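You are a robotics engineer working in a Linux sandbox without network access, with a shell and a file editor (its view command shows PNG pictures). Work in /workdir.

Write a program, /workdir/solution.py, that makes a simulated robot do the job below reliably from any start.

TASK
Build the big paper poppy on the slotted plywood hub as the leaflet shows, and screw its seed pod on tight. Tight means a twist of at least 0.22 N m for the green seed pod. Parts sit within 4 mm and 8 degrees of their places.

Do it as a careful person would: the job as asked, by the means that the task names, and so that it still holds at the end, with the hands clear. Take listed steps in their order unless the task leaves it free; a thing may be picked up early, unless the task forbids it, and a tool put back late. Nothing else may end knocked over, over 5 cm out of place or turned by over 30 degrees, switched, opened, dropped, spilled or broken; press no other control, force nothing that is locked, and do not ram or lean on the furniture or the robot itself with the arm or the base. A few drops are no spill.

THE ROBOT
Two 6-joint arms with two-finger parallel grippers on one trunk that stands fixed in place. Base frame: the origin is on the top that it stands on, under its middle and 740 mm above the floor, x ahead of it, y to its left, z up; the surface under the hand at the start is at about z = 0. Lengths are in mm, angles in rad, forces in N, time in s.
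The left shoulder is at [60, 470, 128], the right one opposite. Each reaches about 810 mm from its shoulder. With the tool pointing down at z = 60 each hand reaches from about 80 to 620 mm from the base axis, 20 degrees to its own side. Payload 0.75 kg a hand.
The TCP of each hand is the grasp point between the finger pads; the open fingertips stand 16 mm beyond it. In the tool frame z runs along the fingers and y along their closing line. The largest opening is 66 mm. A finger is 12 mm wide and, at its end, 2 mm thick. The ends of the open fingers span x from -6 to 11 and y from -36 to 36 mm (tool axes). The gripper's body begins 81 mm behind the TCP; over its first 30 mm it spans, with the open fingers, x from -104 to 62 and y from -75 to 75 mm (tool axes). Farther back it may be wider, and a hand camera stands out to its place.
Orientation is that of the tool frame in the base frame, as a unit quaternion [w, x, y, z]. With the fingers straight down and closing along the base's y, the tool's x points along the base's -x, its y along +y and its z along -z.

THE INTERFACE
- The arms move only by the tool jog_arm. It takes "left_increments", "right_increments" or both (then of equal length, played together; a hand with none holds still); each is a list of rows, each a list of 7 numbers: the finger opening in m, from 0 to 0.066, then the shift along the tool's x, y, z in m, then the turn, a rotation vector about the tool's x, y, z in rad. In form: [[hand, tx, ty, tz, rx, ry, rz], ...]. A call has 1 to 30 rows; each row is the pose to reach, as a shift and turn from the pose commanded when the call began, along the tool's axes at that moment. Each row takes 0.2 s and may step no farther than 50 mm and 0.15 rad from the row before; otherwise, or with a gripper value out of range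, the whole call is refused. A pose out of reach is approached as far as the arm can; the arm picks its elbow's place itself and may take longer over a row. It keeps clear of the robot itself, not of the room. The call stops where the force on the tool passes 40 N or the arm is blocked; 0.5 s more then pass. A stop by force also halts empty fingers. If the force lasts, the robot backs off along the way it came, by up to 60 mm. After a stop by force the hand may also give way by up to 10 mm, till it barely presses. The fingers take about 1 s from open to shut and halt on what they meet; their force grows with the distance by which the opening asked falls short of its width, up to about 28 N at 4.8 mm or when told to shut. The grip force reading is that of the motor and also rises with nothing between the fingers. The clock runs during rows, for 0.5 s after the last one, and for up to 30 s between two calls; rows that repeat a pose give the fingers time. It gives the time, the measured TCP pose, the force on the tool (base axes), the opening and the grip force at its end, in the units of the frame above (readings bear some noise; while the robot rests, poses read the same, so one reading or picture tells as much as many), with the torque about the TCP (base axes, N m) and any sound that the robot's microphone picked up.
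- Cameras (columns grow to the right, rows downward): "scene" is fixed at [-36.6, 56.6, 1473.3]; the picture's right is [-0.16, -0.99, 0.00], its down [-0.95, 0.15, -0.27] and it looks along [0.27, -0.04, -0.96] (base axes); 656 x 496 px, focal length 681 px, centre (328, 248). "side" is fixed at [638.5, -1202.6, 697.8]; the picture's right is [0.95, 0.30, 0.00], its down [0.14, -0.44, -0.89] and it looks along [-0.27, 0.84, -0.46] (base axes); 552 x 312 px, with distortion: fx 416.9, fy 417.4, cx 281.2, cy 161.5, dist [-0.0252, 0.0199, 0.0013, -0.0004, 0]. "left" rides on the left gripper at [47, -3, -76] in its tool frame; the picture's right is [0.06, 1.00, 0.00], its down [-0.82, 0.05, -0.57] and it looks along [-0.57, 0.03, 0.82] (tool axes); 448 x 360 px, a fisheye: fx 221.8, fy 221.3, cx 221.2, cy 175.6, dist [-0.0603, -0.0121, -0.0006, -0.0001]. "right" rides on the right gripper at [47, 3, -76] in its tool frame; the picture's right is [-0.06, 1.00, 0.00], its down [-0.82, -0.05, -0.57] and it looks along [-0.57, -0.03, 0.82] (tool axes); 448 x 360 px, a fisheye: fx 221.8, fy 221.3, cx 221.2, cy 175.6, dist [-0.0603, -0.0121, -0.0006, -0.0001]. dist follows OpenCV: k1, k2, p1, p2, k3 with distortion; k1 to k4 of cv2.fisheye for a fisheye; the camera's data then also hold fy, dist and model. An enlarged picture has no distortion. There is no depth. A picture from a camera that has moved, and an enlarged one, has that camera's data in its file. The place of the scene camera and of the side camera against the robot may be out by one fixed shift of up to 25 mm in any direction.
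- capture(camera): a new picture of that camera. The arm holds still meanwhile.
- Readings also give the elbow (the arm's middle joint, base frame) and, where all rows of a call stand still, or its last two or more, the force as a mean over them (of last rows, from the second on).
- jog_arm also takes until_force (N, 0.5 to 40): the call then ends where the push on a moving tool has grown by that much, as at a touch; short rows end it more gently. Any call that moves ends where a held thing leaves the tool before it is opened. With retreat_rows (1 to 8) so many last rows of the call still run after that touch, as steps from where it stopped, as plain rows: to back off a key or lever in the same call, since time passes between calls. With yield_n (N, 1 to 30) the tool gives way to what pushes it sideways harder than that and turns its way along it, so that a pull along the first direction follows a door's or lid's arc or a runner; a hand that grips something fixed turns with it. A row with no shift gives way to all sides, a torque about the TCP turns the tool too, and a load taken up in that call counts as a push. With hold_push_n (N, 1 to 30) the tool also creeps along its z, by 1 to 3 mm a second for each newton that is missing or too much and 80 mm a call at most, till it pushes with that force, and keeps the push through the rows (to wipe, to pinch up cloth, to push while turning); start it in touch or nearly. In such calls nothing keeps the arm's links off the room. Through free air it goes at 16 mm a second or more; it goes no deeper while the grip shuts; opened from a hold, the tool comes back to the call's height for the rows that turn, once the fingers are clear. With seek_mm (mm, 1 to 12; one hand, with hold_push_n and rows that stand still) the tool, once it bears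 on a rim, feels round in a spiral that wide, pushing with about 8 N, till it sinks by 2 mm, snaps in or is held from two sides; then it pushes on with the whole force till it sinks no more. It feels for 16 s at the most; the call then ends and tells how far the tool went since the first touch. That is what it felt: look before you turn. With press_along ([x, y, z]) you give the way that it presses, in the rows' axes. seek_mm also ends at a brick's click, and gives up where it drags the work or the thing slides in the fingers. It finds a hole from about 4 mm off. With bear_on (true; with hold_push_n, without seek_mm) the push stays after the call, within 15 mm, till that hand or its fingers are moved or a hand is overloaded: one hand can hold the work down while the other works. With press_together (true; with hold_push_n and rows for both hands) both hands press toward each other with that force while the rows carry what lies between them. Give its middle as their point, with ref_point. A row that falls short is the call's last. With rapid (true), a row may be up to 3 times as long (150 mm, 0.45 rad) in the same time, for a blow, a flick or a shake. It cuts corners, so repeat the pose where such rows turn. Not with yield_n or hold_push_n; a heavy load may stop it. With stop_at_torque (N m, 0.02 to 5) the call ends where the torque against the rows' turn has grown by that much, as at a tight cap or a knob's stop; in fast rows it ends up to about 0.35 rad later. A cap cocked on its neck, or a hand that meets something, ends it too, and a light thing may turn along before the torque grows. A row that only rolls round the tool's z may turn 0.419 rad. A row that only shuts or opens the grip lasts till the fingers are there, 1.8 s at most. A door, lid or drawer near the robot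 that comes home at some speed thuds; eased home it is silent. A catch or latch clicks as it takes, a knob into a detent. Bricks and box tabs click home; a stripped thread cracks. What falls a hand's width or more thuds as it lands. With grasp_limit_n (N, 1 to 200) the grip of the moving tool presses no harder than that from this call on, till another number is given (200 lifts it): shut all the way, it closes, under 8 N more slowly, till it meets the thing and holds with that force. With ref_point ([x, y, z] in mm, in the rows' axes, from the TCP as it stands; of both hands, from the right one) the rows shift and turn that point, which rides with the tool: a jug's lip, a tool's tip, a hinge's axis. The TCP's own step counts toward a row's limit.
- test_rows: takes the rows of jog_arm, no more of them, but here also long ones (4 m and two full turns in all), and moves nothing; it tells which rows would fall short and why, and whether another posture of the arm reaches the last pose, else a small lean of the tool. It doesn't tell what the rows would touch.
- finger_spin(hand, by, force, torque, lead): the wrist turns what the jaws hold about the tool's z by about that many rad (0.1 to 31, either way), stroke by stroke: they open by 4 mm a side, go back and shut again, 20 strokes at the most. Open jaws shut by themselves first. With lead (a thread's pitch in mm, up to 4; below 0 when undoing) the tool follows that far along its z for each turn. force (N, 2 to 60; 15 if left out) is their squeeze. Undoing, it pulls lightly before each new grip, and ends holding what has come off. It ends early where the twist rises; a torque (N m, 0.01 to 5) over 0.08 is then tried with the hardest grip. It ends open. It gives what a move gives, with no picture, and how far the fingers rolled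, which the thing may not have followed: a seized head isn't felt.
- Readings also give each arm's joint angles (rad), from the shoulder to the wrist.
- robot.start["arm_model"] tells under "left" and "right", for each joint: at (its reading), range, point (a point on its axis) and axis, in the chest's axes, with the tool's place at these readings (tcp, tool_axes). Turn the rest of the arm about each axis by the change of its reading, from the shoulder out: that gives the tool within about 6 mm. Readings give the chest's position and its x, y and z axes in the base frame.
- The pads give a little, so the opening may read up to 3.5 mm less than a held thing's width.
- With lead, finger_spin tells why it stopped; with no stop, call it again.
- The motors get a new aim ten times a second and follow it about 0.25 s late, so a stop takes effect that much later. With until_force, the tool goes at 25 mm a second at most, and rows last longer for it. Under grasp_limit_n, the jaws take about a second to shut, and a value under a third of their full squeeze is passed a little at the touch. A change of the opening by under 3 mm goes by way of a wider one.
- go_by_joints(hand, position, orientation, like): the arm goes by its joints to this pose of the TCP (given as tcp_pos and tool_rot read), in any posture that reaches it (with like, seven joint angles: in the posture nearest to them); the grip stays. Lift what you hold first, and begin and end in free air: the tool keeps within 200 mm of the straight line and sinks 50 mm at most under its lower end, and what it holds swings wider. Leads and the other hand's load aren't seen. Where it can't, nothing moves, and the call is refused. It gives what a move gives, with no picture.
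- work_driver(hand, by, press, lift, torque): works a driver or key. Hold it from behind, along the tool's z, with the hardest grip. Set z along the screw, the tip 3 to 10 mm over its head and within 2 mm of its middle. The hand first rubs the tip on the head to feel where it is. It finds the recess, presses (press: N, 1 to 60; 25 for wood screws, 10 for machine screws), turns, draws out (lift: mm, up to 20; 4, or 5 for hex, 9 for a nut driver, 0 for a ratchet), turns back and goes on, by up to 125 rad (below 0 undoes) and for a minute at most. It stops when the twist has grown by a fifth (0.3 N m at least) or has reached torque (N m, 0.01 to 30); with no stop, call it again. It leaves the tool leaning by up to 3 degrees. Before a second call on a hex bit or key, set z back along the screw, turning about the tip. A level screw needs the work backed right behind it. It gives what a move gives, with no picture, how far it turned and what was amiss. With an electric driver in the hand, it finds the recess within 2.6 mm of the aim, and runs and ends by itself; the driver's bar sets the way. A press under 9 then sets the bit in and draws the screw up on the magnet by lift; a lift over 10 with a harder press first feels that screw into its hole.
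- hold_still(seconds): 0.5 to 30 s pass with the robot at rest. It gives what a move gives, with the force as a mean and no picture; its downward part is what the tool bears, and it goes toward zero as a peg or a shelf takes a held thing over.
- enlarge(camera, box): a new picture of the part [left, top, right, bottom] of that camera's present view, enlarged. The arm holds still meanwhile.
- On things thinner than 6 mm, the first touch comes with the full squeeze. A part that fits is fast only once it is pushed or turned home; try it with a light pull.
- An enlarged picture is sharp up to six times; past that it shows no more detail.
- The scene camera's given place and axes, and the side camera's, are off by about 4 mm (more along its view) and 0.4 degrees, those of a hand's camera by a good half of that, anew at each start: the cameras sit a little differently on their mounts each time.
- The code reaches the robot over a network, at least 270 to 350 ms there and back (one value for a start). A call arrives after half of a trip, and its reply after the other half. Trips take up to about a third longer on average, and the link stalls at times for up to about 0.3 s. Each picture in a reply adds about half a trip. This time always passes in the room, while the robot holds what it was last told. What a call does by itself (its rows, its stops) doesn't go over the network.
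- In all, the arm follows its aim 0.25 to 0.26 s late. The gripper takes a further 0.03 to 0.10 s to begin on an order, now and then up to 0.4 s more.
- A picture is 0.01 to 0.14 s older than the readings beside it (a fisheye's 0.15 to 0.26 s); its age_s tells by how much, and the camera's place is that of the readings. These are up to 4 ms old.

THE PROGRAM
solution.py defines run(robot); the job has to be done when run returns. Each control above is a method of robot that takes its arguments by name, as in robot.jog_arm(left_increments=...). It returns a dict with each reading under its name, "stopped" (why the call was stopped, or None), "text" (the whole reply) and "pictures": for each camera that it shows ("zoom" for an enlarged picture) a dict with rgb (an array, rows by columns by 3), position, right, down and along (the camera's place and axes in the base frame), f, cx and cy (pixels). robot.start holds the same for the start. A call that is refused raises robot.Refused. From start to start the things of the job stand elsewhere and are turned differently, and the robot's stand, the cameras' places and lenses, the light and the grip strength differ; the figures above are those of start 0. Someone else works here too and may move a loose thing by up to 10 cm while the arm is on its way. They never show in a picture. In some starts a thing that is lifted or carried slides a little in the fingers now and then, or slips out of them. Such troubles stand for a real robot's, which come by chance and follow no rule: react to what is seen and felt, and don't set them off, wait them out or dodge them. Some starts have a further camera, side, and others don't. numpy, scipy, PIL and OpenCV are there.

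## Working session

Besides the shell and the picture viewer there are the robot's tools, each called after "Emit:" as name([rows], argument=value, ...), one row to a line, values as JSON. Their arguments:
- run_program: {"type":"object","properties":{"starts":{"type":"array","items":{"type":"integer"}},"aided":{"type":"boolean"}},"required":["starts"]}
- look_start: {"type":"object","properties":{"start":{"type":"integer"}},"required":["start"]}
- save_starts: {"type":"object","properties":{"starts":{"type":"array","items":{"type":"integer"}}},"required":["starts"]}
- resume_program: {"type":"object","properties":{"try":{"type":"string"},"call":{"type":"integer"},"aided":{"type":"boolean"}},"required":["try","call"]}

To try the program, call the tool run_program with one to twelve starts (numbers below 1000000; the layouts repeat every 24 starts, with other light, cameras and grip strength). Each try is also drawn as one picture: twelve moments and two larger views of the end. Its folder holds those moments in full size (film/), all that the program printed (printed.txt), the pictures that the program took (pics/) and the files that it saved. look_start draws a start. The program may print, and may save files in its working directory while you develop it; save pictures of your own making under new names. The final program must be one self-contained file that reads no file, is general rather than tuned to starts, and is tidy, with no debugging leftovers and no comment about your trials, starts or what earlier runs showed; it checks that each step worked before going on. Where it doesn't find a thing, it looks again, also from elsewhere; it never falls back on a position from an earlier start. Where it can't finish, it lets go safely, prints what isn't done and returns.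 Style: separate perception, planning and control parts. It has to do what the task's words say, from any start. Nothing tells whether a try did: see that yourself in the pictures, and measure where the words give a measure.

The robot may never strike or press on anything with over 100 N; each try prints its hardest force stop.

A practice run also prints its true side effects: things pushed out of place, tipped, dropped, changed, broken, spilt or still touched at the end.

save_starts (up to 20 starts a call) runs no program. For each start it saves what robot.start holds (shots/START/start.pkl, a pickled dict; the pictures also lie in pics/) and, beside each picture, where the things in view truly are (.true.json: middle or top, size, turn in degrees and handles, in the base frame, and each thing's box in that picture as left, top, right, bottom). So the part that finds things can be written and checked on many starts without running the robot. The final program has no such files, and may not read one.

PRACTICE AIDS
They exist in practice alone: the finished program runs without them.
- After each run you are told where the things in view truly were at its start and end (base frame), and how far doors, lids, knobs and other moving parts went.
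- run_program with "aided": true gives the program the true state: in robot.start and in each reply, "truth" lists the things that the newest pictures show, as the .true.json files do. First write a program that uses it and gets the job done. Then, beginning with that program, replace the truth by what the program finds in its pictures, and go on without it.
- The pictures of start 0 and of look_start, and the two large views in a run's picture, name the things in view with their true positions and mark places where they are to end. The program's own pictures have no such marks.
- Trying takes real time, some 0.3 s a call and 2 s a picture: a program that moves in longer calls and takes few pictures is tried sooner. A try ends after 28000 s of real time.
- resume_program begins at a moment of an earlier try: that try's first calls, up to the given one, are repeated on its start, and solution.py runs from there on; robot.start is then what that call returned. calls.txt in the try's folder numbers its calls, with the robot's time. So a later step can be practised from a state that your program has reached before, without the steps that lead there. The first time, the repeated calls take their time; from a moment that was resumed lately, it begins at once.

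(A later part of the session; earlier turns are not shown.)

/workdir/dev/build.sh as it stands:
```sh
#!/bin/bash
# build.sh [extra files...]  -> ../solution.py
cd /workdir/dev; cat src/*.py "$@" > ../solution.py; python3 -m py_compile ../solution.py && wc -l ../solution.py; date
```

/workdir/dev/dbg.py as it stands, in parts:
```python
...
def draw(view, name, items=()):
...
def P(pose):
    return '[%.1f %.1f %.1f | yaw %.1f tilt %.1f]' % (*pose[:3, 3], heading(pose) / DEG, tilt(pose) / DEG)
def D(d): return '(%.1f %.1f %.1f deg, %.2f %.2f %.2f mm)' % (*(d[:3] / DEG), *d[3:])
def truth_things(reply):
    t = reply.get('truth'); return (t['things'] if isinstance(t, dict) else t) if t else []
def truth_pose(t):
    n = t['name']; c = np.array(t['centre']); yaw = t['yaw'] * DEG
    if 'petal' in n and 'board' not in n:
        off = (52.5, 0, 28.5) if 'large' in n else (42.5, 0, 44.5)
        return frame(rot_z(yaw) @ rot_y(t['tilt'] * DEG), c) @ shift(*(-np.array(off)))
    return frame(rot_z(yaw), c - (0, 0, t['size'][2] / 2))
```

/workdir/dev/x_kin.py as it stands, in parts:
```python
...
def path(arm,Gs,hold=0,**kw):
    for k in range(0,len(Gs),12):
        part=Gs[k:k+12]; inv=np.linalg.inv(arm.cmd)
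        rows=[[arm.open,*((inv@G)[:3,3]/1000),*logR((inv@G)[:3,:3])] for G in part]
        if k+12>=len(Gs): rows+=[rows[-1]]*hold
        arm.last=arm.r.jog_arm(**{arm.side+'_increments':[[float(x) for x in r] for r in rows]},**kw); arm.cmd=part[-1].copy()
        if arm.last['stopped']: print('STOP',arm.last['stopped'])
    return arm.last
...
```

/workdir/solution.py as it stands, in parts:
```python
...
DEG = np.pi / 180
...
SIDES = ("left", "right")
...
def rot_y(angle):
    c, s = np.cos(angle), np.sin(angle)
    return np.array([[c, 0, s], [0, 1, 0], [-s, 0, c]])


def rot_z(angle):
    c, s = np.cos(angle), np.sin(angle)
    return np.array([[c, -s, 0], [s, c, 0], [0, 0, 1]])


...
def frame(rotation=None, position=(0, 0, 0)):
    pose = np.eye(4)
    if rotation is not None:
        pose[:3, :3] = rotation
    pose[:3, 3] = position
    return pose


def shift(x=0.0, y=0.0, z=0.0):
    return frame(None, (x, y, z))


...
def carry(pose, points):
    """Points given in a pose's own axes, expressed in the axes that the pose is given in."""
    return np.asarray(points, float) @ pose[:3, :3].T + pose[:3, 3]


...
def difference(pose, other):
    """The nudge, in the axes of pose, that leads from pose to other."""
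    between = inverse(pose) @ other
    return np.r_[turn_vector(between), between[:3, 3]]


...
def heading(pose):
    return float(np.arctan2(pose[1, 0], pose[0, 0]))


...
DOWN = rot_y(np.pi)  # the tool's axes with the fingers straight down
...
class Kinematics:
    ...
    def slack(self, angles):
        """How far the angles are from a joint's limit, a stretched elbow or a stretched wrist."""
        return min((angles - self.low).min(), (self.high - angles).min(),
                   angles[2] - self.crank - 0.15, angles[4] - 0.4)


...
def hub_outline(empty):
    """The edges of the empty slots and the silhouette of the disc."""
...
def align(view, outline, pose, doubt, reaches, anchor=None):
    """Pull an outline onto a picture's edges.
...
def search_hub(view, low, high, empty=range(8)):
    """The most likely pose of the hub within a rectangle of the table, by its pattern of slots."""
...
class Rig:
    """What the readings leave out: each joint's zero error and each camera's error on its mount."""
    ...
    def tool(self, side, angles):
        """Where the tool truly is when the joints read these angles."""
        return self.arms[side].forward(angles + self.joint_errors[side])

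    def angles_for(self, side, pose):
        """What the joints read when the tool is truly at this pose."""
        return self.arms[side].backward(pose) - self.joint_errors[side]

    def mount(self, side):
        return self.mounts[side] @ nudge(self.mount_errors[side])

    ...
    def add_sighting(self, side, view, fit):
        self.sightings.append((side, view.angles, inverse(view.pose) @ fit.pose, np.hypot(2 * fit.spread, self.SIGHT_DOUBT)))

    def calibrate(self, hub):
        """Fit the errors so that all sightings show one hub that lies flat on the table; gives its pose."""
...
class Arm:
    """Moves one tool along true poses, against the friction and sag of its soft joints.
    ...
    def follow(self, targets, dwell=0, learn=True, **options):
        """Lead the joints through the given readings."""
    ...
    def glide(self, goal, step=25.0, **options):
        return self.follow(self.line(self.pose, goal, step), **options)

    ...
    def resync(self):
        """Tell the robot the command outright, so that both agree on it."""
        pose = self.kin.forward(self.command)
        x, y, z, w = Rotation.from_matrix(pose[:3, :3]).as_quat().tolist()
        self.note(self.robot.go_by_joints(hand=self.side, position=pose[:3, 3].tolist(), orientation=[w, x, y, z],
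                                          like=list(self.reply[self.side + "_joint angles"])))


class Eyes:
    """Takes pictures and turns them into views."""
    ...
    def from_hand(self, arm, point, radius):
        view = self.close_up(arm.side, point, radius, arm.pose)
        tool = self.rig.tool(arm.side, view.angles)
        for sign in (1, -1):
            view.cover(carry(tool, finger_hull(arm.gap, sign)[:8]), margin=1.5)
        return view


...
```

```bash
cd /workdir; cat dev/src/40_control.py; cat dev/dbg.py; cat dev/e4.py; cat dev/m.py
```

```text
# ======================================================================================
# Control: the arms and the cameras
# ======================================================================================

class Setback(Exception):
    """A step didn't work out; the job looks again and goes on from there."""


class Arm:
    """Moves one tool along true poses, against the friction and sag of its soft joints.

    A joint stands still while its lag (reading less command) is within band of centre. To move it,
    the command has to lead by band; the arm learns both from each move.
    """

    BAND = np.array([4.0, 13.0, 6.0, 2.5, 3.0, 4.0]) / 1000
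    STILL = np.array([0.4, 0.8, 0.6, 1.0, 1.0, 3.0]) / 1000
    ROW_SHIFT, ROW_TURN = 46.0, 0.14

    def __init__(self, robot, rig, side):
        self.robot, self.rig, self.side, self.kin = robot, rig, side, rig.arms[side]
        self.band, self.centre, self.sense = self.BAND.copy(), np.zeros(6), np.zeros(6)
        self.opening = WIDE_OPEN
        self.note(robot.start)
        self.command = self.angles.copy()

    def note(self, reply):
        self.reply = reply
        self.angles = self.kin.backward(read_pose(reply, self.side))
        self.force = np.array(reply[self.side + "_ft_force"], float)
        self.gap = float(reply[self.side + "_opening"])

    @property
    def pose(self):
        return self.rig.tool(self.side, self.angles)

    def rows(self, commands):
        back = inverse(self.kin.forward(self.command))
        steps = [back @ self.kin.forward(command) for command in commands]
        return np.array([np.r_[self.opening / 1000, step[:3, 3] / 1000, turn_vector(step)] for step in steps])

    def subdivide(self, commands):
        """Put in further commands wherever two lie more than a row apart."""
        result, last = [], self.command
        for command in commands:
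            count = 1
            while not self.fits_rows([last + (command - last) * k / count for k in range(count + 1)]):
                count += 1 + count // 8
            result += [last + (command - last) * k / count for k in range(1, count + 1)]
            last = command
        return result

    def fits_rows(self, commands):
        poses = [self.kin.forward(command) for command in commands]
        return all(distance(a, b) < self.ROW_SHIFT and np.trace(a[:3, :3].T @ b[:3, :3]) > 1 + 2 * np.cos(self.ROW_TURN)
                   for a, b in zip(poses, poses[1:]))

    def send(self, commands, **options):
        """Play joint commands as rows, in as few calls as may be; gives the reason of a stop, if any."""
        commands = self.subdivide(commands)
        while commands:
            rows = self.rows(commands[:30])
            fine = np.linalg.norm(np.diff(rows[:, 4:], axis=0), axis=1) < 0.149
            count = len(rows) if fine.all() else int(fine.argmin()) + 1
            self.note(self.robot.jog_arm(**{self.side + "_increments": rows[:count].tolist()}, **options))
            self.command, commands = commands[count - 1], commands[count:]
            if self.reply["stopped"]:
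                self.command = self.angles - self.centre
                return self.reply["stopped"]
        return None

    def follow(self, targets, dwell=0, learn=True, **options):
        """Lead the joints through the given readings."""
        before, earlier_sense = self.angles, self.sense
        place, commands = before.copy(), []
        for target in targets:
            moves = np.abs(target - place) > self.STILL
            sense = np.sign(target - place) * moves
            place = np.where(moves, target, place)
            commands.append(place - self.centre + sense * self.band)
        stopped = self.send(commands + commands[-1:] * dwell, **options)
        if stopped or not learn:
            self.sense = np.zeros(6)
            return stopped
        lag = self.angles - self.command
        short = (targets[-1] - self.angles) * sense
        reverses = (sense * earlier_sense < 0) & (np.abs(targets[-1] - before) < 0.06)
        self.band = np.clip(self.band + 0.4 * short * reverses, 0.4 * self.BAND, 2.2 * self.BAND)
        self.centre = np.where(sense != 0, lag + sense * self.band, np.clip(self.centre, lag - self.band, lag + self.band))
        self.sense = np.where(sense != 0, sense, earlier_sense)
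        return None

    def line(self, start, goal, step):
        """Readings along the straight line between two true poses."""
        way = difference(start, goal)
        count = int(max(np.linalg.norm(way[3:]) / step, np.linalg.norm(way[:3]) / 0.12)) + 1
        return [self.rig.angles_for(self.side, start @ nudge(way * k / count)) for k in range(1, count + 1)]

    def glide(self, goal, step=25.0, **options):
        return self.follow(self.line(self.pose, goal, step), **options)

    def settle(self, goal, within, tries=4, lever=0.0):
        """Correct until the point that lies lever mm beyond the TCP is within (sideways, vertical) of its aim."""
        for _ in range(tries):
            miss = carry(goal, (0, 0, lever)) - carry(self.pose, (0, 0, lever))
            if np.linalg.norm(miss[:2]) < within[0] and abs(miss[2]) < within[1]:
                break
            self.glide(goal)

    def grip(self, opening, rows=1, **options):
        self.opening = float(np.clip(opening, 0, WIDE_OPEN))
        return self.send([self.angles - self.centre] * rows, **options)

    def resync(self):
        """Tell the robot the command outright, so that both agree on it."""
        pose = self.kin.forward(self.command)
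        x, y, z, w = Rotation.from_matrix(pose[:3, :3]).as_quat().tolist()
        self.note(self.robot.go_by_joints(hand=self.side, position=pose[:3, 3].tolist(), orientation=[w, x, y, z],
                                          like=list(self.reply[self.side + "_joint angles"])))


class Eyes:
    """Takes pictures and turns them into views."""

    def __init__(self, robot, rig):
        self.robot, self.rig = robot, rig

    def whole(self, camera):
        return self.rig.view(camera, self.robot.capture(camera=camera)["pictures"][camera])

    def close_up(self, camera, point, radius, tool=None):
        """An enlarged view of the ball of that radius round a point."""
        lens = self.rig.view(camera, self.robot.start["pictures"][camera])
        if tool is not None:
            lens.pose = tool @ self.rig.mount(camera)
        middle, half = lens.project(point), min(radius * lens.scale(point), lens.size.min() / 2 - 1)
        middle = np.clip(middle, half, lens.size - half)
        reply = self.robot.enlarge(camera=camera, box=np.r_[middle - half, middle + half].round(1).tolist())
        return self.rig.view(camera, reply["pictures"]["zoom"])

    def from_hand(self, arm, point, radius):
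        view = self.close_up(arm.side, point, radius, arm.pose)
        tool = self.rig.tool(arm.side, view.angles)
        for sign in (1, -1):
            view.cover(carry(tool, finger_hull(arm.gap, sign)[:8]), margin=1.5)
        return view


# ---------------------------------------------------------------- dev-only hooks
import pickle, time, os
from PIL import Image
np.set_printoptions(precision=2, suppress=True, linewidth=200)
_N = [0]
def draw(view, name, items=()):
    k = 2 if view.size[0] < 500 else 1
    im = np.clip(view.rgb, 0, 255).astype('u1').copy()
    edge = cv2.morphologyEx(view.covered, cv2.MORPH_GRADIENT, np.ones((2, 2))) > 0
    im[edge] = (0, 120, 255)
    im = cv2.resize(im, None, fx=k, fy=k, interpolation=cv2.INTER_CUBIC)
    for outline, pose, col in items:
        m = outline(carry(inverse(pose), view.pose[:3, 3])); u = view.project(carry(pose, m.points))
        for p in ((u[view.shows(u)] + .5) * k - .5): cv2.circle(im, (int(p[0] * 8), int(p[1] * 8)), 10, col, -1, cv2.LINE_AA, 3)
    Image.fromarray(im).save(f'{name}.jpg', quality=88)
def P(pose):
    return '[%.1f %.1f %.1f | yaw %.1f tilt %.1f]' % (*pose[:3, 3], heading(pose) / DEG, tilt(pose) / DEG)
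def D(d): return '(%.1f %.1f %.1f deg, %.2f %.2f %.2f mm)' % (*(d[:3] / DEG), *d[3:])
def truth_things(reply):
    t = reply.get('truth'); return (t['things'] if isinstance(t, dict) else t) if t else []
def truth_pose(t):
    n = t['name']; c = np.array(t['centre']); yaw = t['yaw'] * DEG
    if 'petal' in n and 'board' not in n:
        off = (52.5, 0, 28.5) if 'large' in n else (42.5, 0, 44.5)
        return frame(rot_z(yaw) @ rot_y(t['tilt'] * DEG), c) @ shift(*(-np.array(off)))
    return frame(rot_z(yaw), c - (0, 0, t['size'][2] / 2))
def aim(target,yaw,lean,dist):
    R=rot_z(yaw)@rot_y(lean)@DOWN; return frame(R,np.array(target)-R@[0,0,dist])
def go(arm,G): 
    a=arm.rig.angles_for(arm.side,G); assert arm.kin.slack(a)>0,(a,arm.kin.slack(a)); return arm.follow([a])
def run(robot):
    rig=Rig(robot.start);arms={s:Arm(robot,rig,s) for s in SIDES};eyes=Eyes(robot,rig)
    th=truth_things(robot.start);hub=truth_pose(th[0]);hub0=hub.copy()
    for s in SIDES:
        a=arms[s];t=a.reply['clock'];a.resync();print('resync',a.reply['clock']-t,a.reply['stopped'],(a.angles-a.command)*1000)
    park={'left':frame(DOWN,[250,560,230]),'right':frame(DOWN,[250,-560,230])}
    go(arms['right'],park['right'])
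    for s in SIDES:
        a=arms[s];d=hub[:2,3]-a.kin.shoulder[:2];psi=np.arctan2(d[1],d[0]);far=np.linalg.norm(d)
        for k,(spin,lean,dist) in enumerate(((0,-.55,120),(1.3,-.3,150),(-1.3,-.15,110),(0,-.1,170))):
            R=rot_z(psi)@rot_y(lean-max(0,far-540)/330)@rot_z(spin)@DOWN;G=frame(R,hub[:3,3]+(0,0,20)-R@[0,0,dist])
            go(a,G);v=eyes.from_hand(a,hub[:3,3]+(0,0,20),95)
            g=search_hub(v,hub[:2,3]-30,hub[:2,3]+30);g=g@frame(rot_z(round((heading(hub)-heading(g))/(np.pi/2))*np.pi/2))
            f=align(v,hub_outline(range(8)),g,[.1,.1,.1,10,10,15],(4,3,2,1,.5,.5));print(s,k,P(f.pose),round(f.share,2),f.count,D(f.spread),a.reply['clock'])
            draw(v,f'cal_{s}{k}',[(hub_outline(range(8)),f.pose,(255,0,255))]);rig.add_sighting(s,v,f)
        if s=='left': go(a,park[s])
    t=time.time();hub=rig.calibrate(hub);print('hub',P(hub),'truth',P(hub0),time.time()-t)
    for s in SIDES: print(s,rig.joint_errors[s]/DEG,D(rig.mount_errors[s]))
    for s,an,seen,doubt in rig.sightings: print('  res',D(difference(hub,rig.tool(s,an)@rig.mount(s)@seen)))
    pickle.dump((rig,hub),open('rig.pkl','wb')) if False else None
    a=arms['right'];rng=np.random.default_rng(1);G0=frame(rot_z(.5)@DOWN,[270,-40,130]);go(a,G0)
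    for t in range(8):
        G=G0@shift(*rng.uniform(-1,1,3)*(15 if t%2==0 else 3));out=[]
        for k in range(4):
            a.glide(G);out.append(carry(a.pose,(0,0,37))-carry(G,(0,0,37)))
        G0=G;print(*out,a.band*1000)
    print(a.reply['clock'])
#!/usr/bin/env python3
"""montage: m.py out cols scale files..."""
import sys
from PIL import Image, ImageDraw
out,cols,sc=sys.argv[1],int(sys.argv[2]),float(sys.argv[3])
ims=[Image.open(n).convert('RGB') for n in sys.argv[4:]]
ims=[i.resize((int(i.size[0]*sc),int(i.size[1]*sc)),Image.LANCZOS) for i in ims]
w=max(i.size[0] for i in ims);h=max(i.size[1] for i in ims)
W=Image.new('RGB',(w*cols,h*((len(ims)+cols-1)//cols)))
for j,i in enumerate(ims):
    ImageDraw.Draw(i).text((3,3),sys.argv[4+j].split('/')[-1][:-4],fill=(255,255,0))
    W.paste(i,((j%cols)*w,(j//cols)*h))
W.save('/workdir/v/'+out+'.png')
```

View /workdir/start0/pics/000_scene.png

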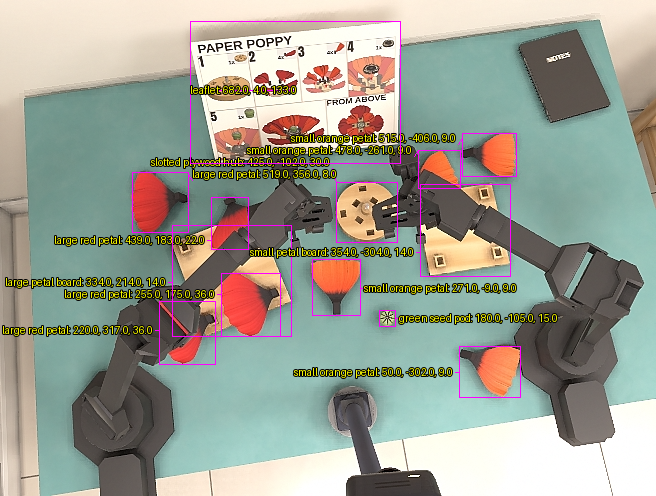

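```bash
cd /workdir; ls runs; ls shots/1 shots/1/pics; python3 -c "
import json
t=json.load(open('shots/1/pics/000_scene.true.json'))
print(type(t)); 
for x in (t['things'] if isinstance(t,dict) else t): print(x)
"; ls v | head -80
```

```text
003_start0
004_start0
005_start0
006_start0
007_start1
007_start2
007_start3
008_start1
008_start2
008_start3
009_start2
009_start3
010_start1
010_start2
010_start3
shots/1:
pics
start.pkl

shots/1/pics:
000_left.json
000_left.png
000_left.true.json
000_right.json
000_right.png
000_right.true.json
000_scene.json
000_scene.png
000_scene.true.json
000_side.json
000_side.png
000_side.true.json
<class 'dict'>
{'name': 'slotted plywood hub', 'centre': [301.0, -71.0, 30.0], 'size': [136.0, 136.0, 60.0], 'yaw': -94.0, 'tilt': 0, 'foot_top_z': [0.0, 60.0], 'box': [279, 268, 342, 331]}
{'name': 'large red petal', 'centre': [236.0, 356.0, 14.0], 'size': [117.0, 142.0, 57.0], 'yaw': -69.0, 'tilt': 17, 'foot_top_z': [-30.0, 58.0], 'box': [109, 194, 164, 252]}
{'name': 'large red petal', 'centre': [470.0, 410.0, 8.0], 'size': [117.0, 142.0, 57.0], 'yaw': 18.0, 'tilt': 22, 'foot_top_z': [-40.0, 57.0], 'box': [153, 113, 212, 159]}
{'name': 'large red petal', 'centre': [285.0, 194.0, 36.0], 'size': [117.0, 142.0, 57.0], 'yaw': 90.0, 'tilt': 5, 'foot_top_z': [2.0, 70.0], 'box': [173, 203, 230, 260]}
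{'name': 'large red petal', 'centre': [481.0, 105.0, 20.0], 'size': [117.0, 142.0, 57.0], 'yaw': 151.0, 'tilt': 28, 'foot_top_z': [-47.0, 86.0], 'box': [263, 170, 312, 227]}
{'name': 'small orange petal', 'centre': [229.0, -281.0, 15.0], 'size': [97.0, 104.0, 89.0], 'yaw': -43.0, 'tilt': 35, 'foot_top_z': [-50.0, 79.0], 'box': [345, 349, 396, 399]}
{'name': 'small orange petal', 'centre': [507.0, -54.0, 9.0], 'size': [97.0, 104.0, 89.0], 'yaw': 113.0, 'tilt': 41, 'foot_top_z': [-57.0, 74.0], 'box': [328, 195, 368, 238]}
{'name': 'small orange petal', 'centre': [285.0, -414.0, 53.0], 'size': [97.0, 104.0, 89.0], 'yaw': -90.0, 'tilt': 5, 'foot_top_z': [4.0, 102.0], 'box': [424, 366, 479, 412]}
{'name': 'small orange petal', 'centre': [460.0, -476.0, 9.0], 'size': [97.0, 104.0, 89.0], 'yaw': 41.0, 'tilt': 41, 'foot_top_z': [-57.0, 74.0], 'box': [484, 310, 533, 368]}
{'name': 'black stamen ring', 'centre': [101.0, -31.0, 6.0], 'size': [58.0, 58.0, 12.0], 'yaw': 11.0, 'tilt': 0, 'foot_top_z': [0.0, 12.0], 'box': [229, 352, 258, 381]}
{'name': 'green seed pod', 'centre': [140.0, -152.0, 15.0], 'size': [34.0, 34.0, 30.0], 'yaw': -105.0, 'tilt': 0, 'foot_top_z': [0.0, 30.0], 'box': [293, 372, 309, 390]}
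{'name': 'large petal board', 'centre': [371.0, 213.0, 14.0], 'size': [196.0, 222.0, 27.0], 'yaw': -90.0, 'tilt': 0, 'foot_top_z': [0.0, 27.0], 'box': [163, 186, 270, 271]}
{'name': 'small petal board', 'centre': [354.0, -304.0, 14.0], 'size': [178.0, 188.0, 27.0], 'yaw': -90.0, 'tilt': 0, 'foot_top_z': [0.0, 27.0], 'box': [357, 279, 473, 376]}
{'name': 'leaflet', 'centre': [702.0, -70.0, 133.0], 'size': [420.0, 193.0, 265.0], 'yaw': -91.0, 'tilt': 0, 'foot_top_z': [0.0, 265.0], 'box': [306, 33, 524, 238]}
a.png
b.png
c.png
scenes0.png
scenes1.png
```

```bash
cd /workdir/dev; cat > e4.py <<'EOF'
def go(arm,G): 
    a=arm.rig.angles_for(arm.side,G); assert arm.kin.slack(a)>0,(a,arm.kin.slack(a)); return arm.follow([a])
def look_pose(rig,s,target,spin,lean,dist):
    kin=rig.arms[s];d=target[:2]-kin.shoulder[:2];psi=np.arctan2(d[1],d[0]);best=None
    for l in np.arange(-0.9,0.5,0.05):
      for back in range(0,200,20):
        R=rot_z(psi)@rot_y(l)@rot_z(spin)@DOWN;G=frame(R,target-R@[0,0,dist]-back*np.array([np.cos(psi),np.sin(psi),0]))
        a=rig.angles_for(s,G)
        if kin.slack(a)<0.08: continue
        c=abs(l-lean)+back/200
        if best is None or c<best[0]: best=(c,G)
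    return best[1]
def run(robot):
  try:
    rig=Rig(robot.start);arms={s:Arm(robot,rig,s) for s in SIDES};eyes=Eyes(robot,rig)
    th=truth_things(robot.start);hub=truth_pose(th[0]);hub0=hub.copy()
    for s in SIDES:
        a=arms[s];a.resync()
    park={'left':frame(DOWN,[250,560,230]),'right':frame(DOWN,[250,-560,230])}
    go(arms['right'],park['right'])
    for s in SIDES:
        a=arms[s]
        for k,(spin,lean,dist) in enumerate(((0,-.55,120),(1.3,-.3,150),(-1.3,-.15,110),(0,-.1,170),(2.5,-.2,110))):
            G=look_pose(rig,s,hub[:3,3]+(0,0,20),spin,lean,dist)
            go(a,G);v=eyes.from_hand(a,hub[:3,3]+(0,0,20),95)
            g=search_hub(v,hub[:2,3]-30,hub[:2,3]+30);g=g@frame(rot_z(round((heading(hub)-heading(g))/(np.pi/2))*np.pi/2))
            f=align(v,hub_outline(range(8)),g,[.1,.1,.1,10,10,15],(4,3,2,1,.5,.5));print(s,k,P(f.pose),round(f.share,2),f.count,a.reply['clock'])
            draw(v,f'cal_{s}{k}',[(hub_outline(range(8)),f.pose,(255,0,255))]);rig.add_sighting(s,v,f)
        if s=='left': go(a,park[s])
    t=time.time();hub=rig.calibrate(hub);print('hub',P(hub),'truth',P(hub0),time.time()-t)
    for s in SIDES: print(s,rig.joint_errors[s]/DEG,D(rig.mount_errors[s]))
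    for s,an,seen,doubt in rig.sightings: print('  res',D(difference(hub,rig.tool(s,an)@rig.mount(s)@seen)))
    pickle.dump((rig.sightings,hub0,robot.start['arm_model'],rig.mounts),open('rig.pkl','wb'))
    a=arms['right'];rng=np.random.default_rng(1);G0=frame(rot_z(.5)@DOWN,[270,-40,130]);go(a,G0)
    for t in range(6):
        G=G0@shift(*rng.uniform(-1,1,3)*(15 if t%2==0 else 3));out=[]
        for k in range(4):
            a.glide(G);out.append(carry(a.pose,(0,0,37))-carry(G,(0,0,37)))
        G0=G;print(*out,a.band*1000)
    print(a.reply['clock'])
  except Exception:
    import traceback;print(traceback.format_exc())
EOF
./build.sh dbg.py e4.py; cd ..; python3 - <<'EOF'
import pickle,sys,json
sys.path.insert(0,'.')
from solution import *
for n in (1,2,3):
    st=pickle.load(open(f'shots/{n}/start.pkl','rb'));rig=Rig(st)
    hub=truth_pose(json.load(open(f'shots/{n}/pics/000_scene.true.json'))['things'][0])
    for s in SIDES:
        for (spin,lean,dist) in ((0,-.55,120),(1.3,-.3,150),(-1.3,-.15,110),(0,-.1,170),(2.5,-.2,110)):
            G=look_pose(rig,s,hub[:3,3]+(0,0,20),spin,lean,dist);print(n,s,G[:3,3],rig.angles_for(s,G))
EOF
```

```text
820 ../solution.py
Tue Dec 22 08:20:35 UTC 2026
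1 left [275.48 -13.7  122.3 ] [-1.15  0.29  1.63  0.    0.66 -0.  ]
1 left [282.97 -30.51 163.3 ] [-1.15  0.47  1.15  0.    1.22 -1.3 ]
1 left [294.31 -55.98 128.76] [-1.15  0.74  0.77 -0.    1.48  1.3 ]
1 left [290.66 -47.79 188.09] [-1.15  0.74  0.57  0.    1.68 -0.  ]
1 left [292.11 -51.04 127.81] [-1.15  0.66  0.93  0.    1.35 -2.5 ]
1 right [ 268.59 -124.7   122.3 ] [ 1.03 -0.09  2.14  0.    0.54  0.  ]
1 right [ 278.09 -108.95  163.3 ] [ 1.03  0.04  1.77  0.    1.03 -1.3 ]
1 right [292.51 -85.07 128.76] [ 1.03  0.24  1.59 -0.    1.16  1.3 ]
1 right [292.23 -85.53 189.15] [ 1.03  0.24  1.39  0.    1.41 -0.  ]
1 right [289.71 -89.71 127.81] [ 1.03  0.2   1.67  0.    1.08 -2.5 ]
2 left [322.2  123.05 122.3 ] [-0.92  0.01  2.03 -0.    0.55  0.  ]
2 left [333.29 108.37 163.3 ] [-0.92  0.14  1.64  0.    1.06 -1.3 ]
2 left [350.09  86.12 128.76] [-0.92  0.35  1.44 -0.    1.21  1.3 ]
2 left [349.77  86.54 189.15] [-0.92  0.36  1.22  0.    1.47  0.  ]
2 left [346.83  90.44 127.81] [-0.92  0.3   1.52  0.    1.12 -2.5 ]
2 right [329.67  18.1  122.3 ] [ 1.07  0.38  1.5  -0.    0.71  0.  ]
2 right [338.57  34.2  163.3 ] [ 1.07  0.59  0.94  0.    1.31 -1.3 ]
2 right [349.43  53.87 127.81] [ 1.07  0.83  0.63 -0.    1.49  1.3 ]
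2 right [339.66  36.18 184.72] [1.07 0.67 0.72 0.   1.5  0.  ]
2 right [349.43  53.87 127.81] [ 1.07  0.83  0.63  0.    1.49 -2.5 ]
3 left [439.36 -79.39 122.3 ] [-0.97  0.84  0.7  -0.    1.05 -0.  ]
3 left [434.14 -71.82 151.64] [-0.97  0.87  0.54  0.    1.24 -1.3 ]
3 left [436.45 -75.17 119.05] [-0.97  0.96  0.46 -0.    1.28  1.3 ]
3 left [428.69 -63.93 169.19] [-0.97  0.81  0.59  0.    1.24 -0.  ]
3 left [436.45 -75.17 119.05] [-0.97  0.96  0.46  0.    1.28 -2.5 ]
3 right [ 426.41 -170.67  122.3 ] [ 0.68  0.12  1.88 -0.    0.59  0.  ]
3 right [ 440.66 -159.03  163.3 ] [ 0.68  0.27  1.46  0.    1.11 -1.3 ]
3 right [ 462.27 -141.4   128.76] [ 0.68  0.48  1.22 -0.    1.29  1.3 ]
3 right [ 461.85 -141.73  189.15] [ 0.68  0.52  0.96 -0.    1.57  0.  ]
3 right [ 458.07 -144.82  127.81] [ 0.68  0.43  1.32  0.    1.2  -2.5 ]
```

Emit:
run_program(starts=[1,2,3], aided=true)

```text
start 1: the program ran to its end; ended at 86 s after 49 calls; force stops 0; side effects: none; picture: runs/011_start1/film.png
truly, at the start (base frame, mm): slotted plywood hub middle [301.0, -71.0, 30.0], turned -94.0 degrees; large red petal middle [236.0, 356.0, 14.0], turned -69.0 degrees; large red petal middle [470.0, 410.0, 8.0], turned 18.0 degrees; large red petal middle [285.0, 194.0, 36.0], turned 90.0 degrees; large red petal middle [481.0, 105.0, 20.0], turned 151.0 degrees; small orange petal middle [229.0, -281.0, 15.0], turned -43.0 degrees; small orange petal middle [507.0, -54.0, 9.0], turned 113.0 degrees; small orange petal middle [285.0, -414.0, 53.0], turned -90.0 degrees; small orange petal middle [460.0, -476.0, 9.0], turned 41.0 degrees; black stamen ring middle [101.0, -31.0, 6.0], turned 11.0 degrees; green seed pod middle [140.0, -152.0, 15.0], turned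 -105.0 degrees; large petal board middle [371.0, 213.0, 14.0], turned -90.0 degrees; small petal board middle [354.0, -304.0, 14.0], turned -90.0 degrees; leaflet middle [702.0, -70.0, 133.0], turned -91.0 degrees
truly, at the end (base frame, mm): slotted plywood hub middle [301.0, -71.0, 30.0], turned -94.0 degrees; large red petal middle [236.0, 356.0, 14.0], turned -69.0 degrees; large red petal middle [470.0, 410.0, 8.0], turned 18.0 degrees; large red petal middle [285.0, 194.0, 36.0], turned 90.0 degrees; large red petal middle [481.0, 105.0, 20.0], turned 151.0 degrees; small orange petal middle [229.0, -281.0, 15.0], turned -43.0 degrees; small orange petal middle [507.0, -54.0, 9.0], turned 113.0 degrees; small orange petal middle [285.0, -414.0, 53.0], turned -90.0 degrees; small orange petal middle [460.0, -476.0, 9.0], turned 41.0 degrees; black stamen ring middle [101.0, -31.0, 6.0], turned 11.0 degrees; green seed pod middle [140.0, -152.0, 15.0], turned -105.0 degrees; large petal board middle [371.0, 213.0, 14.0], turned -90.0 degrees; small petal board middle [354.0, -304.0, 14.0], turned -90.0 degrees; leaflet middle [702.0, -70.0, 133.0], turned -91.0 degrees
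left 0 [297.8 -69.8 -0.8 | yaw -96.5 tilt 2.0] 0.96 302 8.6
left 1 [301.5 -72.5 0.5 | yaw -96.3 tilt 1.7] 0.99 311 12.0
left 2 [303.2 -68.3 0.1 | yaw -96.4 tilt 1.4] 1.0 313 17.3
left 3 [301.6 -69.6 0.2 | yaw -96.1 tilt 1.5] 1.0 314 20.7
left 4 [303.7 -73.1 0.9 | yaw -96.4 tilt 1.5] 1.0 312 25.9
right 0 [300.0 -72.1 -0.4 | yaw -96.3 tilt 0.7] 0.96 303 35.4
right 1 [303.8 -74.1 -0.1 | yaw -96.7 tilt 0.2] 1.0 314 38.9
right 2 [302.4 -70.0 0.0 | yaw -96.8 tilt 0.3] 1.0 314 44.2
right 3 [302.7 -72.8 0.3 | yaw -97.0 tilt 0.6] 1.0 314 47.7
right 4 [305.0 -72.6 0.4 | yaw -96.7 tilt 0.3] 1.0 310 53.0
hub [301.1 -72.0 0.0 | yaw -94.4 tilt 0.0] truth [301.0 -71.0 0.0 | yaw -94.0 tilt 0.0] 0.23816609382629395
left [ 0.44  0.02 -0.23 -1.13  0.18 -1.56] (0.1 -0.0 -0.1 deg, 1.74 1.03 2.51 mm)
right [-0.28 -0.2   0.06  0.81  0.27 -2.95] (-0.1 0.0 0.0 deg, -1.32 0.23 1.76 mm)
  res (0.1 0.0 0.1 deg, -0.32 0.09 0.07 mm)
  res (0.1 0.1 0.0 deg, 0.15 0.15 -0.13 mm)
  res (-0.1 0.2 -0.1 deg, -0.02 -0.01 0.07 mm)
  res (0.1 0.1 -0.0 deg, 0.13 -0.18 0.05 mm)
  res (-0.1 0.1 0.0 deg, 0.13 -0.04 0.01 mm)
  res (0.1 0.0 -0.1 deg, 0.23 0.07 -0.30 mm)
  res (0.1 -0.1 -0.0 deg, -0.02 0.04 0.07 mm)
  res (-0.0 -0.0 -0.0 deg, -0.16 -0.02 -0.24 mm)
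  res (0.0 -0.1 -0.0 deg, -0.22 -0.06 0.37 mm)
  res (0.0 -0.1 0.0 deg, 0.07 -0.04 0.15 mm)
[-1.69  0.07 -0.02] [-0.37  1.4  -0.21] [ 1.93  0.66 -1.22] [-0.25 -0.91  0.29] [ 6.93 10.94  5.22  1.35  1.2   5.09]
[-0.46  1.98  1.32] [ 1.75 -1.08  0.61] [-0.17 -0.82  2.61] [-0.06 -0.21 -1.69] [ 4.98 12.06  8.33  1.35  1.2   5.48]
[-0.97  0.29 -1.03] [-0.36  0.86  1.86] [ 0.11 -1.03 -2.33] [-0.51 -2.65 -1.22] [ 6.56 13.48  2.95  1.    1.2   4.55]
[-0.31 -1.13  0.3 ] [0.58 0.79 0.31] [0.41 1.83 0.01] [0.95 1.45 2.8 ] [ 6.56 14.65  4.84  1.    1.2   4.55]
[-1.36 -1.43 -4.26] [ 0.6  -1.53 -0.75] [1.84 0.71 2.34] [-1.36 -0.19 -0.17] [ 7.03 14.86  5.78  2.42  2.81  3.71]
[ 1.26  0.46 -0.25] [-0.02  1.42  0.06] [0.56 1.75 2.74] [ 0.23 -3.18 -5.12] [ 6.9  14.36  6.76  2.51  2.78  3.71]
85.7

start 2: the program ran to its end; ended at 87 s after 49 calls; force stops 0; side effects: none; picture: runs/011_start2/film.png
truly, at the start (base frame, mm): slotted plywood hub middle [360.0, 73.0, 30.0], turned -99.0 degrees; large red petal middle [269.0, 499.0, 8.0], turned 179.0 degrees; large red petal middle [434.0, 496.0, 8.0], turned -96.0 degrees; large red petal middle [285.0, 294.0, 36.0], turned 90.0 degrees; large red petal middle [457.0, 294.0, 36.0], turned 90.0 degrees; small orange petal middle [123.0, 89.0, 9.0], turned -140.0 degrees; small orange petal middle [458.0, -148.0, 26.0], turned -173.0 degrees; small orange petal middle [339.0, -445.0, 9.0], turned -121.0 degrees; small orange petal middle [156.0, -270.0, 9.0], turned -126.0 degrees; black stamen ring middle [149.0, 320.0, 6.0], turned -33.0 degrees; green seed pod middle [502.0, -4.0, 15.0], turned -96.0 degrees; large petal board middle [371.0, 313.0, 14.0], turned -90.0 degrees; small petal board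 middle [407.0, -211.0, 14.0], turned -84.0 degrees; leaflet middle [683.0, 13.0, 133.0], turned -82.0 degrees
truly, at the end (base frame, mm): slotted plywood hub middle [360.0, 73.0, 30.0], turned -99.0 degrees; large red petal middle [269.0, 499.0, 8.0], turned 179.0 degrees; large red petal middle [434.0, 496.0, 8.0], turned -96.0 degrees; large red petal middle [285.0, 294.0, 36.0], turned 90.0 degrees; large red petal middle [457.0, 294.0, 36.0], turned 90.0 degrees; small orange petal middle [123.0, 89.0, 9.0], turned -140.0 degrees; small orange petal middle [458.0, -148.0, 26.0], turned -173.0 degrees; small orange petal middle [339.0, -445.0, 9.0], turned -121.0 degrees; small orange petal middle [156.0, -270.0, 9.0], turned -126.0 degrees; black stamen ring middle [149.0, 320.0, 6.0], turned -33.0 degrees; green seed pod middle [502.0, -4.0, 15.0], turned -96.0 degrees; small petal board middle [407.0, -211.0, 14.0], turned -84.0 degrees; large petal board middle [371.0, 313.0, 14.0], turned -90.0 degrees; leaflet middle [683.0, 13.0, 133.0], turned -82.0 degrees
left 0 [367.4 57.4 2.8 | yaw -97.7 tilt 2.6] 0.91 283 8.7
left 1 [364.1 62.0 -4.2 | yaw -97.7 tilt 2.6] 1.0 314 12.2
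left 2 [359.9 51.3 -5.6 | yaw -97.7 tilt 2.4] 0.99 308 17.4
left 3 [366.8 53.4 -6.1 | yaw -97.8 tilt 2.3] 1.0 313 20.9
left 4 [355.7 62.6 -7.1 | yaw -97.7 tilt 3.0] 1.0 314 26.1
right 0 [362.0 70.6 -6.6 | yaw -98.5 tilt 2.2] 0.96 303 36.1
right 1 [360.7 65.2 -5.8 | yaw -99.0 tilt 2.3] 1.0 314 39.6
right 2 [364.4 64.0 -4.5 | yaw -99.0 tilt 2.4] 1.0 309 44.9
right 3 [363.3 63.7 -5.3 | yaw -99.1 tilt 2.4] 0.99 311 48.3
right 4 [360.3 63.2 -5.3 | yaw -99.0 tilt 2.2] 1.0 303 53.7
hub [357.0 77.3 0.0 | yaw -98.1 tilt 0.0] truth [360.0 73.0 0.0 | yaw -99.0 tilt 0.0] 0.350039005279541
left [ 0.73 -0.56  0.29  0.64  2.7   1.  ] (-0.1 -0.1 0.0 deg, -3.45 -1.41 -8.05 mm)
right [ 0.27 -0.62  0.9   1.37 -2.2  -0.52] (-0.0 0.1 0.1 deg, -0.82 -0.81 -2.63 mm)
  res (0.1 0.0 -0.0 deg, -0.08 0.58 -0.23 mm)
  res (0.0 -0.1 0.0 deg, -0.03 -0.15 -0.13 mm)
  res (0.1 0.3 0.0 deg, -0.09 -0.08 0.12 mm)
  res (0.0 0.1 0.0 deg, 0.33 -0.14 0.31 mm)
  res (0.5 -0.1 0.0 deg, -0.05 -0.11 -0.15 mm)
  res (0.1 0.1 -0.1 deg, -0.19 0.14 -0.14 mm)
  res (0.1 -0.0 -0.0 deg, -0.07 -0.21 -0.04 mm)
  res (-0.1 0.0 0.0 deg, -0.09 0.23 0.26 mm)
  res (-0.0 -0.0 0.0 deg, 0.35 -0.11 -0.26 mm)
  res (0.1 0.0 0.0 deg, -0.07 -0.04 0.09 mm)
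[-1.54 -1.59 -1.95] [-0.77  1.22  0.25] [0.24 0.1  0.71] [-0.46 -0.98 -0.42] [ 4.12 12.23  6.    2.41  1.56  4.76]
[ 0.58  0.1  -0.06] [ 0.01 -0.75 -0.49] [ 0.05 -0.23 -0.6 ] [-0.06 -0.39  0.43] [ 4.82 10.54  4.43  2.02  1.2   5.89]
[-0.35  1.61  1.42] [ 0.37 -0.4  -0.19] [ 0.51 -0.51 -0.09] [-1.11  0.1  -0.46] [ 5.27 10.54  2.75  2.02  1.2   5.89]
[-2.2  -2.14 -2.14] [ 0.33 -0.62 -0.64] [1.02 1.44 0.31] [-0.62 -1.1  -1.53] [ 5.42 12.33  6.44  2.57  3.63  5.89]
[-0.4  -1.17 -0.58] [ 1.65 -0.04  0.34] [1.65 1.03 0.77] [0.18 0.73 0.69] [ 4.4  14.96  9.55  1.96  4.23  3.22]
[-1.22 -1.76  0.71] [ 0.33  0.15 -2.25] [1.05 1.6  2.53] [-0.17 -1.04 -3.88] [ 5.02 11.96  7.84  1.26  1.41  3.22]
86.9

start 3: the program ran to its end; ended at 84 s after 49 calls; force stops 0; side effects: none; picture: runs/011_start3/film.png
truly, at the start (base frame, mm): slotted plywood hub middle [475.0, -131.0, 30.0], turned -84.0 degrees; large red petal middle [187.0, 322.0, 8.0], turned 117.0 degrees; large red petal middle [502.0, 375.0, 8.0], turned 128.0 degrees; large red petal middle [318.0, 93.0, 36.0], turned 93.0 degrees; large red petal middle [490.0, 101.0, 36.0], turned 93.0 degrees; small orange petal middle [109.0, -281.0, 9.0], turned 116.0 degrees; small orange petal middle [492.0, -309.0, 12.0], turned -69.0 degrees; small orange petal middle [212.0, -565.0, 9.0], turned 108.0 degrees; small orange petal middle [565.0, -495.0, 9.0], turned 116.0 degrees; black stamen ring middle [153.0, 101.0, 6.0], turned 172.0 degrees; green seed pod middle [342.0, -181.0, 15.0], turned 166.0 degrees; small petal board middle [381.0, -383.0, 14.0], turned -104.0 degrees; large petal board middle [403.0, 116.0, 14.0], turned -87.0 degrees; leaflet middle [696.0, -151.0, 133.0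], turned -89.0 degrees; notebook middle [690.0, -720.0, 7.0], turned -82.0 degrees
truly, at the end (base frame, mm): slotted plywood hub middle [475.0, -131.0, 30.0], turned -84.0 degrees; large red petal middle [187.0, 322.0, 8.0], turned 117.0 degrees; large red petal middle [502.0, 375.0, 8.0], turned 128.0 degrees; large red petal middle [318.0, 93.0, 36.0], turned 93.0 degrees; large red petal middle [490.0, 101.0, 36.0], turned 93.0 degrees; small orange petal middle [109.0, -281.0, 9.0], turned 116.0 degrees; small orange petal middle [492.0, -309.0, 12.0], turned -69.0 degrees; small orange petal middle [212.0, -565.0, 9.0], turned 108.0 degrees; small orange petal middle [565.0, -495.0, 9.0], turned 116.0 degrees; black stamen ring middle [153.0, 101.0, 6.0], turned 172.0 degrees; green seed pod middle [342.0, -181.0, 15.0], turned 166.0 degrees; large petal board middle [403.0, 116.0, 14.0], turned -87.0 degrees; small petal board middle [381.0, -383.0, 14.0], turned -104.0 degrees
left 0 [477.2 -123.2 -8.0 | yaw -85.4 tilt 1.8] 0.93 293 6.7
left 1 [474.8 -124.4 -7.4 | yaw -85.5 tilt 1.8] 0.95 299 10.2
left 2 [478.5 -123.6 -6.8 | yaw -85.7 tilt 1.8] 0.98 308 15.4
left 3 [475.8 -122.1 -7.9 | yaw -85.3 tilt 1.6] 0.95 297 18.8
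left 4 [476.3 -126.4 -5.8 | yaw -85.6 tilt 1.8] 0.98 308 24.1
right 0 [477.1 -129.6 1.3 | yaw -82.6 tilt 0.3] 0.93 291 34.2
right 1 [476.2 -129.0 1.1 | yaw -82.4 tilt 0.2] 0.99 310 37.5
right 2 [475.5 -130.1 0.5 | yaw -82.5 tilt 0.5] 1.0 314 42.9
right 3 [475.6 -129.6 0.5 | yaw -82.3 tilt 0.5] 1.0 314 46.3
right 4 [474.9 -129.4 0.5 | yaw -82.4 tilt 0.2] 1.0 311 51.7
hub [477.0 -135.0 0.0 | yaw -83.7 tilt 0.0] truth [475.0 -131.0 0.0 | yaw -84.0 tilt 0.0] 0.27660179138183594
left [-0.94 -0.13 -0.15  1.13 -1.42 -2.93] (0.0 -0.0 -0.0 deg, -0.44 1.41 1.26 mm)
right [-0.31 -0.16  0.49 -0.4  -0.12  1.11] (0.0 -0.0 -0.0 deg, 0.58 0.26 -0.87 mm)
  res (0.1 0.0 -0.1 deg, 0.09 -0.12 -0.24 mm)
  res (-0.0 0.0 -0.0 deg, -0.07 -0.18 -0.07 mm)
  res (0.0 0.1 -0.1 deg, -0.04 0.09 -0.13 mm)
  res (-0.1 -0.2 0.2 deg, 0.07 0.19 0.25 mm)
  res (-0.0 0.1 -0.0 deg, -0.07 0.02 0.22 mm)
  res (0.1 0.1 0.0 deg, -0.22 -0.01 -0.02 mm)
  res (-0.1 0.0 0.0 deg, 0.19 0.33 0.06 mm)
  res (-0.1 0.1 -0.1 deg, -0.16 -0.00 0.02 mm)
  res (-0.1 0.1 -0.0 deg, 0.18 0.03 0.05 mm)
  res (-0.0 0.0 0.1 deg, 0.05 -0.37 -0.13 mm)
[-0.73 -0.45 -0.85] [-0.09  0.26  0.55] [0.9  0.15 0.65] [0.41 0.71 0.34] [ 4.93 12.94  7.47  2.2   3.    4.  ]
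[-0.2   1.01  0.18] [-0.34  0.15 -0.22] [ 1.65 -0.92 -0.22] [-1.41  0.24 -0.02] [ 4.4  12.72  7.49  1.45  1.56  5.52]
[-0.76  0.85 -0.15] [ 0.11 -1.57  0.35] [-0.03 -0.61 -1.85] [0.77 1.47 5.05] [ 4.58 12.44  9.18  1.    3.    3.98]
[ 1.38  2.09 -2.71] [-1.28 -1.95 -2.9 ] [0.52 0.61 0.18] [ 0.62  0.51 -0.22] [ 4.5  13.08  9.18  1.12  3.32  3.98]
[-0.67 -3.08 -1.99] [1.22 2.28 0.89] [ 0.56 -0.11  0.6 ] [-0.65 -1.49 -0.5 ] [ 4.5  13.08 10.32  1.51  2.68  3.98]
[-0.49  0.76 -0.59] [0.01 0.11 1.31] [0.41 0.31 1.11] [-1.07 -0.29 -2.29] [ 5.39 13.48  8.33  1.51  2.74  4.1 ]
83.4
```

```bash
cd /workdir; python3 dev/m.py a 3 1.2 shots/1/pics/000_left.png shots/2/pics/000_left.png shots/3/pics/000_left.png runs/011_start1/pics/*zoom*.png 2>&1 | tail -1; ls runs/011_start2/pics | head -30; python3 dev/m.py a 3 1.0 shots/1/pics/000_left.png shots/2/pics/000_left.png shots/3/pics/000_left.png;  python3 dev/m.py b 3 0.5 runs/011_start2/cal_left0.jpg runs/011_start2/cal_left2.jpg runs/011_start2/cal_right3.jpg; cat shots/2/pics/000_left.json
```

```text
000_left.json
000_left.png
000_right.json
000_right.png
000_scene.json
000_scene.png
000_side.json
000_side.png
006_zoom.json
006_zoom.png
009_zoom.json
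009_zoom.png
012_zoom.json
012_zoom.png
014_zoom.json
014_zoom.png
017_zoom.json
017_zoom.png
021_zoom.json
021_zoom.png
023_zoom.json
023_zoom.png
026_zoom.json
026_zoom.png
028_zoom.json
028_zoom.png
031_zoom.json
031_zoom.png
{"position": [315.2, 206.9, 288.3], "right": [-0.0572, 0.9983, 0.0131], "down": [0.8268, 0.0401, 0.5611], "along": [0.5596, 0.043, -0.8277], "f": 221.8, "cx": 221.2, "cy": 175.6, "fy": 221.3, "dist": [-0.0603, -0.0121, -0.0006, -0.0001], "model": "fisheye", "age_s": 0.18}
```

View /workdir/v/a.png

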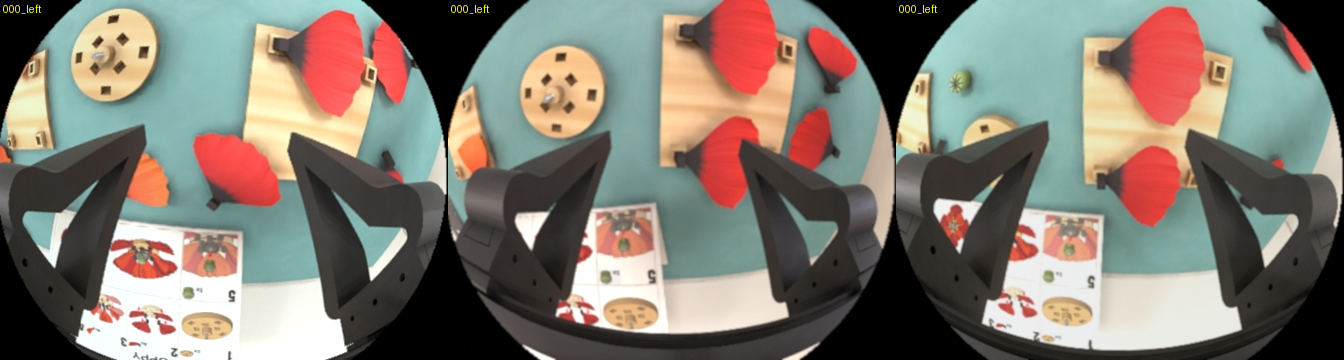

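View /workdir/v/b.png

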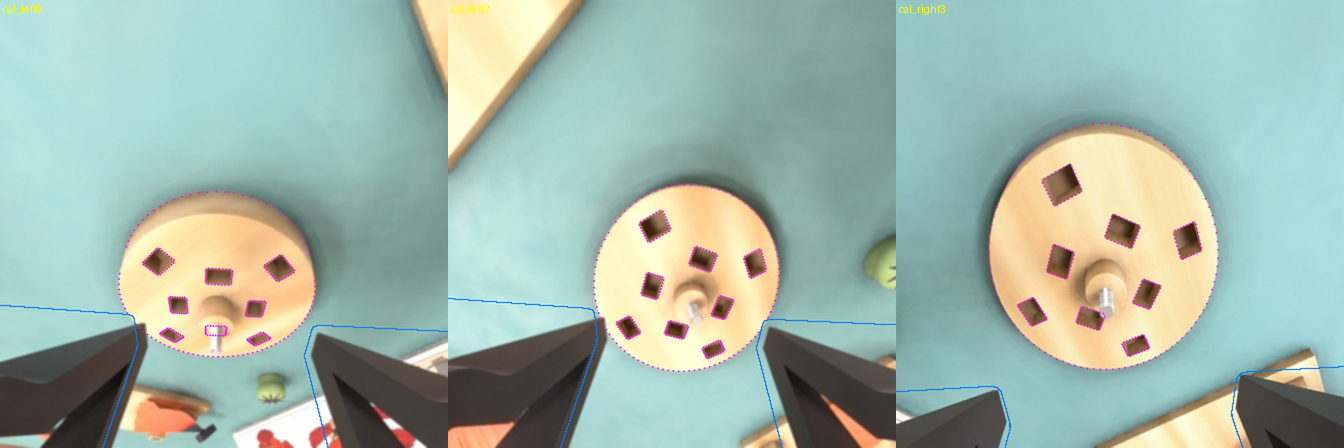

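```bash
cd /workdir; python3 - <<'EOF'
import pickle,numpy as np
from PIL import Image
L=pickle.load(open('runs/006_start0/log.pkl','rb'))
print(type(L), len(L))
it=L.items() if isinstance(L,dict) else enumerate(L)
for k,v in it:
    if isinstance(v,dict): print(k,list(v.keys())[:12])
    else: print(k,[type(x).__name__ if not isinstance(x,str) else x for x in v])
EOF
grep -n "'g" dev/e3.py
```

```text
<class 'list'> 46
0 ['start', 'dict', 'dict']
1 ['sp0', 'dict', 'dict']
2 ['sp1', 'dict', 'dict']
3 ['sp2', 'dict', 'dict']
4 ['sp3', 'dict', 'dict']
5 ['sp4', 'dict', 'dict']
6 ['sp5', 'dict', 'dict']
7 ['sp6', 'dict', 'dict']
8 ['sp8', 'dict', 'dict']
9 ['spp0', 'dict', 'dict']
10 ['spp1', 'dict', 'dict']
11 ['spp2', 'dict', 'dict']
12 ['pod0', 'dict', 'dict']
13 ['pod1', 'dict', 'dict']
14 ['hub0', 'dict', 'dict']
15 ['hub1', 'dict', 'dict']
16 ['ring0', 'dict', 'dict']
17 ['ring1', 'dict', 'dict']
18 ['lp0', 'dict', 'dict']
19 ['lp1', 'dict', 'dict']
20 ['lp2', 'dict', 'dict']
21 ['lp3', 'dict', 'dict']
22 ['lp4', 'dict', 'dict']
23 ['lp5', 'dict', 'dict']
24 ['lp6', 'dict', 'dict']
25 ['lp7', 'dict', 'dict']
26 ['lpp0', 'dict', 'dict']
27 ['lpp1', 'dict', 'dict']
28 ['lpp2', 'dict', 'dict']
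29 ['lq0', 'dict', 'dict']
30 ['lq1', 'dict', 'dict']
31 ['lq2', 'dict', 'dict']
32 ['lq3', 'dict', 'dict']
33 ['lr0', 'dict', 'dict']
34 ['lr1', 'dict', 'dict']
35 ['lr2', 'dict', 'dict']
36 ['g0', 'dict', 'dict']
37 ['gs0', 'dict', 'dict']
38 ['g1', 'dict', 'dict']
39 ['gs1', 'dict', 'dict']
40 ['g2', 'dict', 'dict']
41 ['gs2', 'dict', 'dict']
42 ['hg0', 'dict', 'dict']
43 ['hg1', 'dict', 'dict']
44 ['hg2', 'dict', 'dict']
45 ['end', 'dict', 'dict']
```

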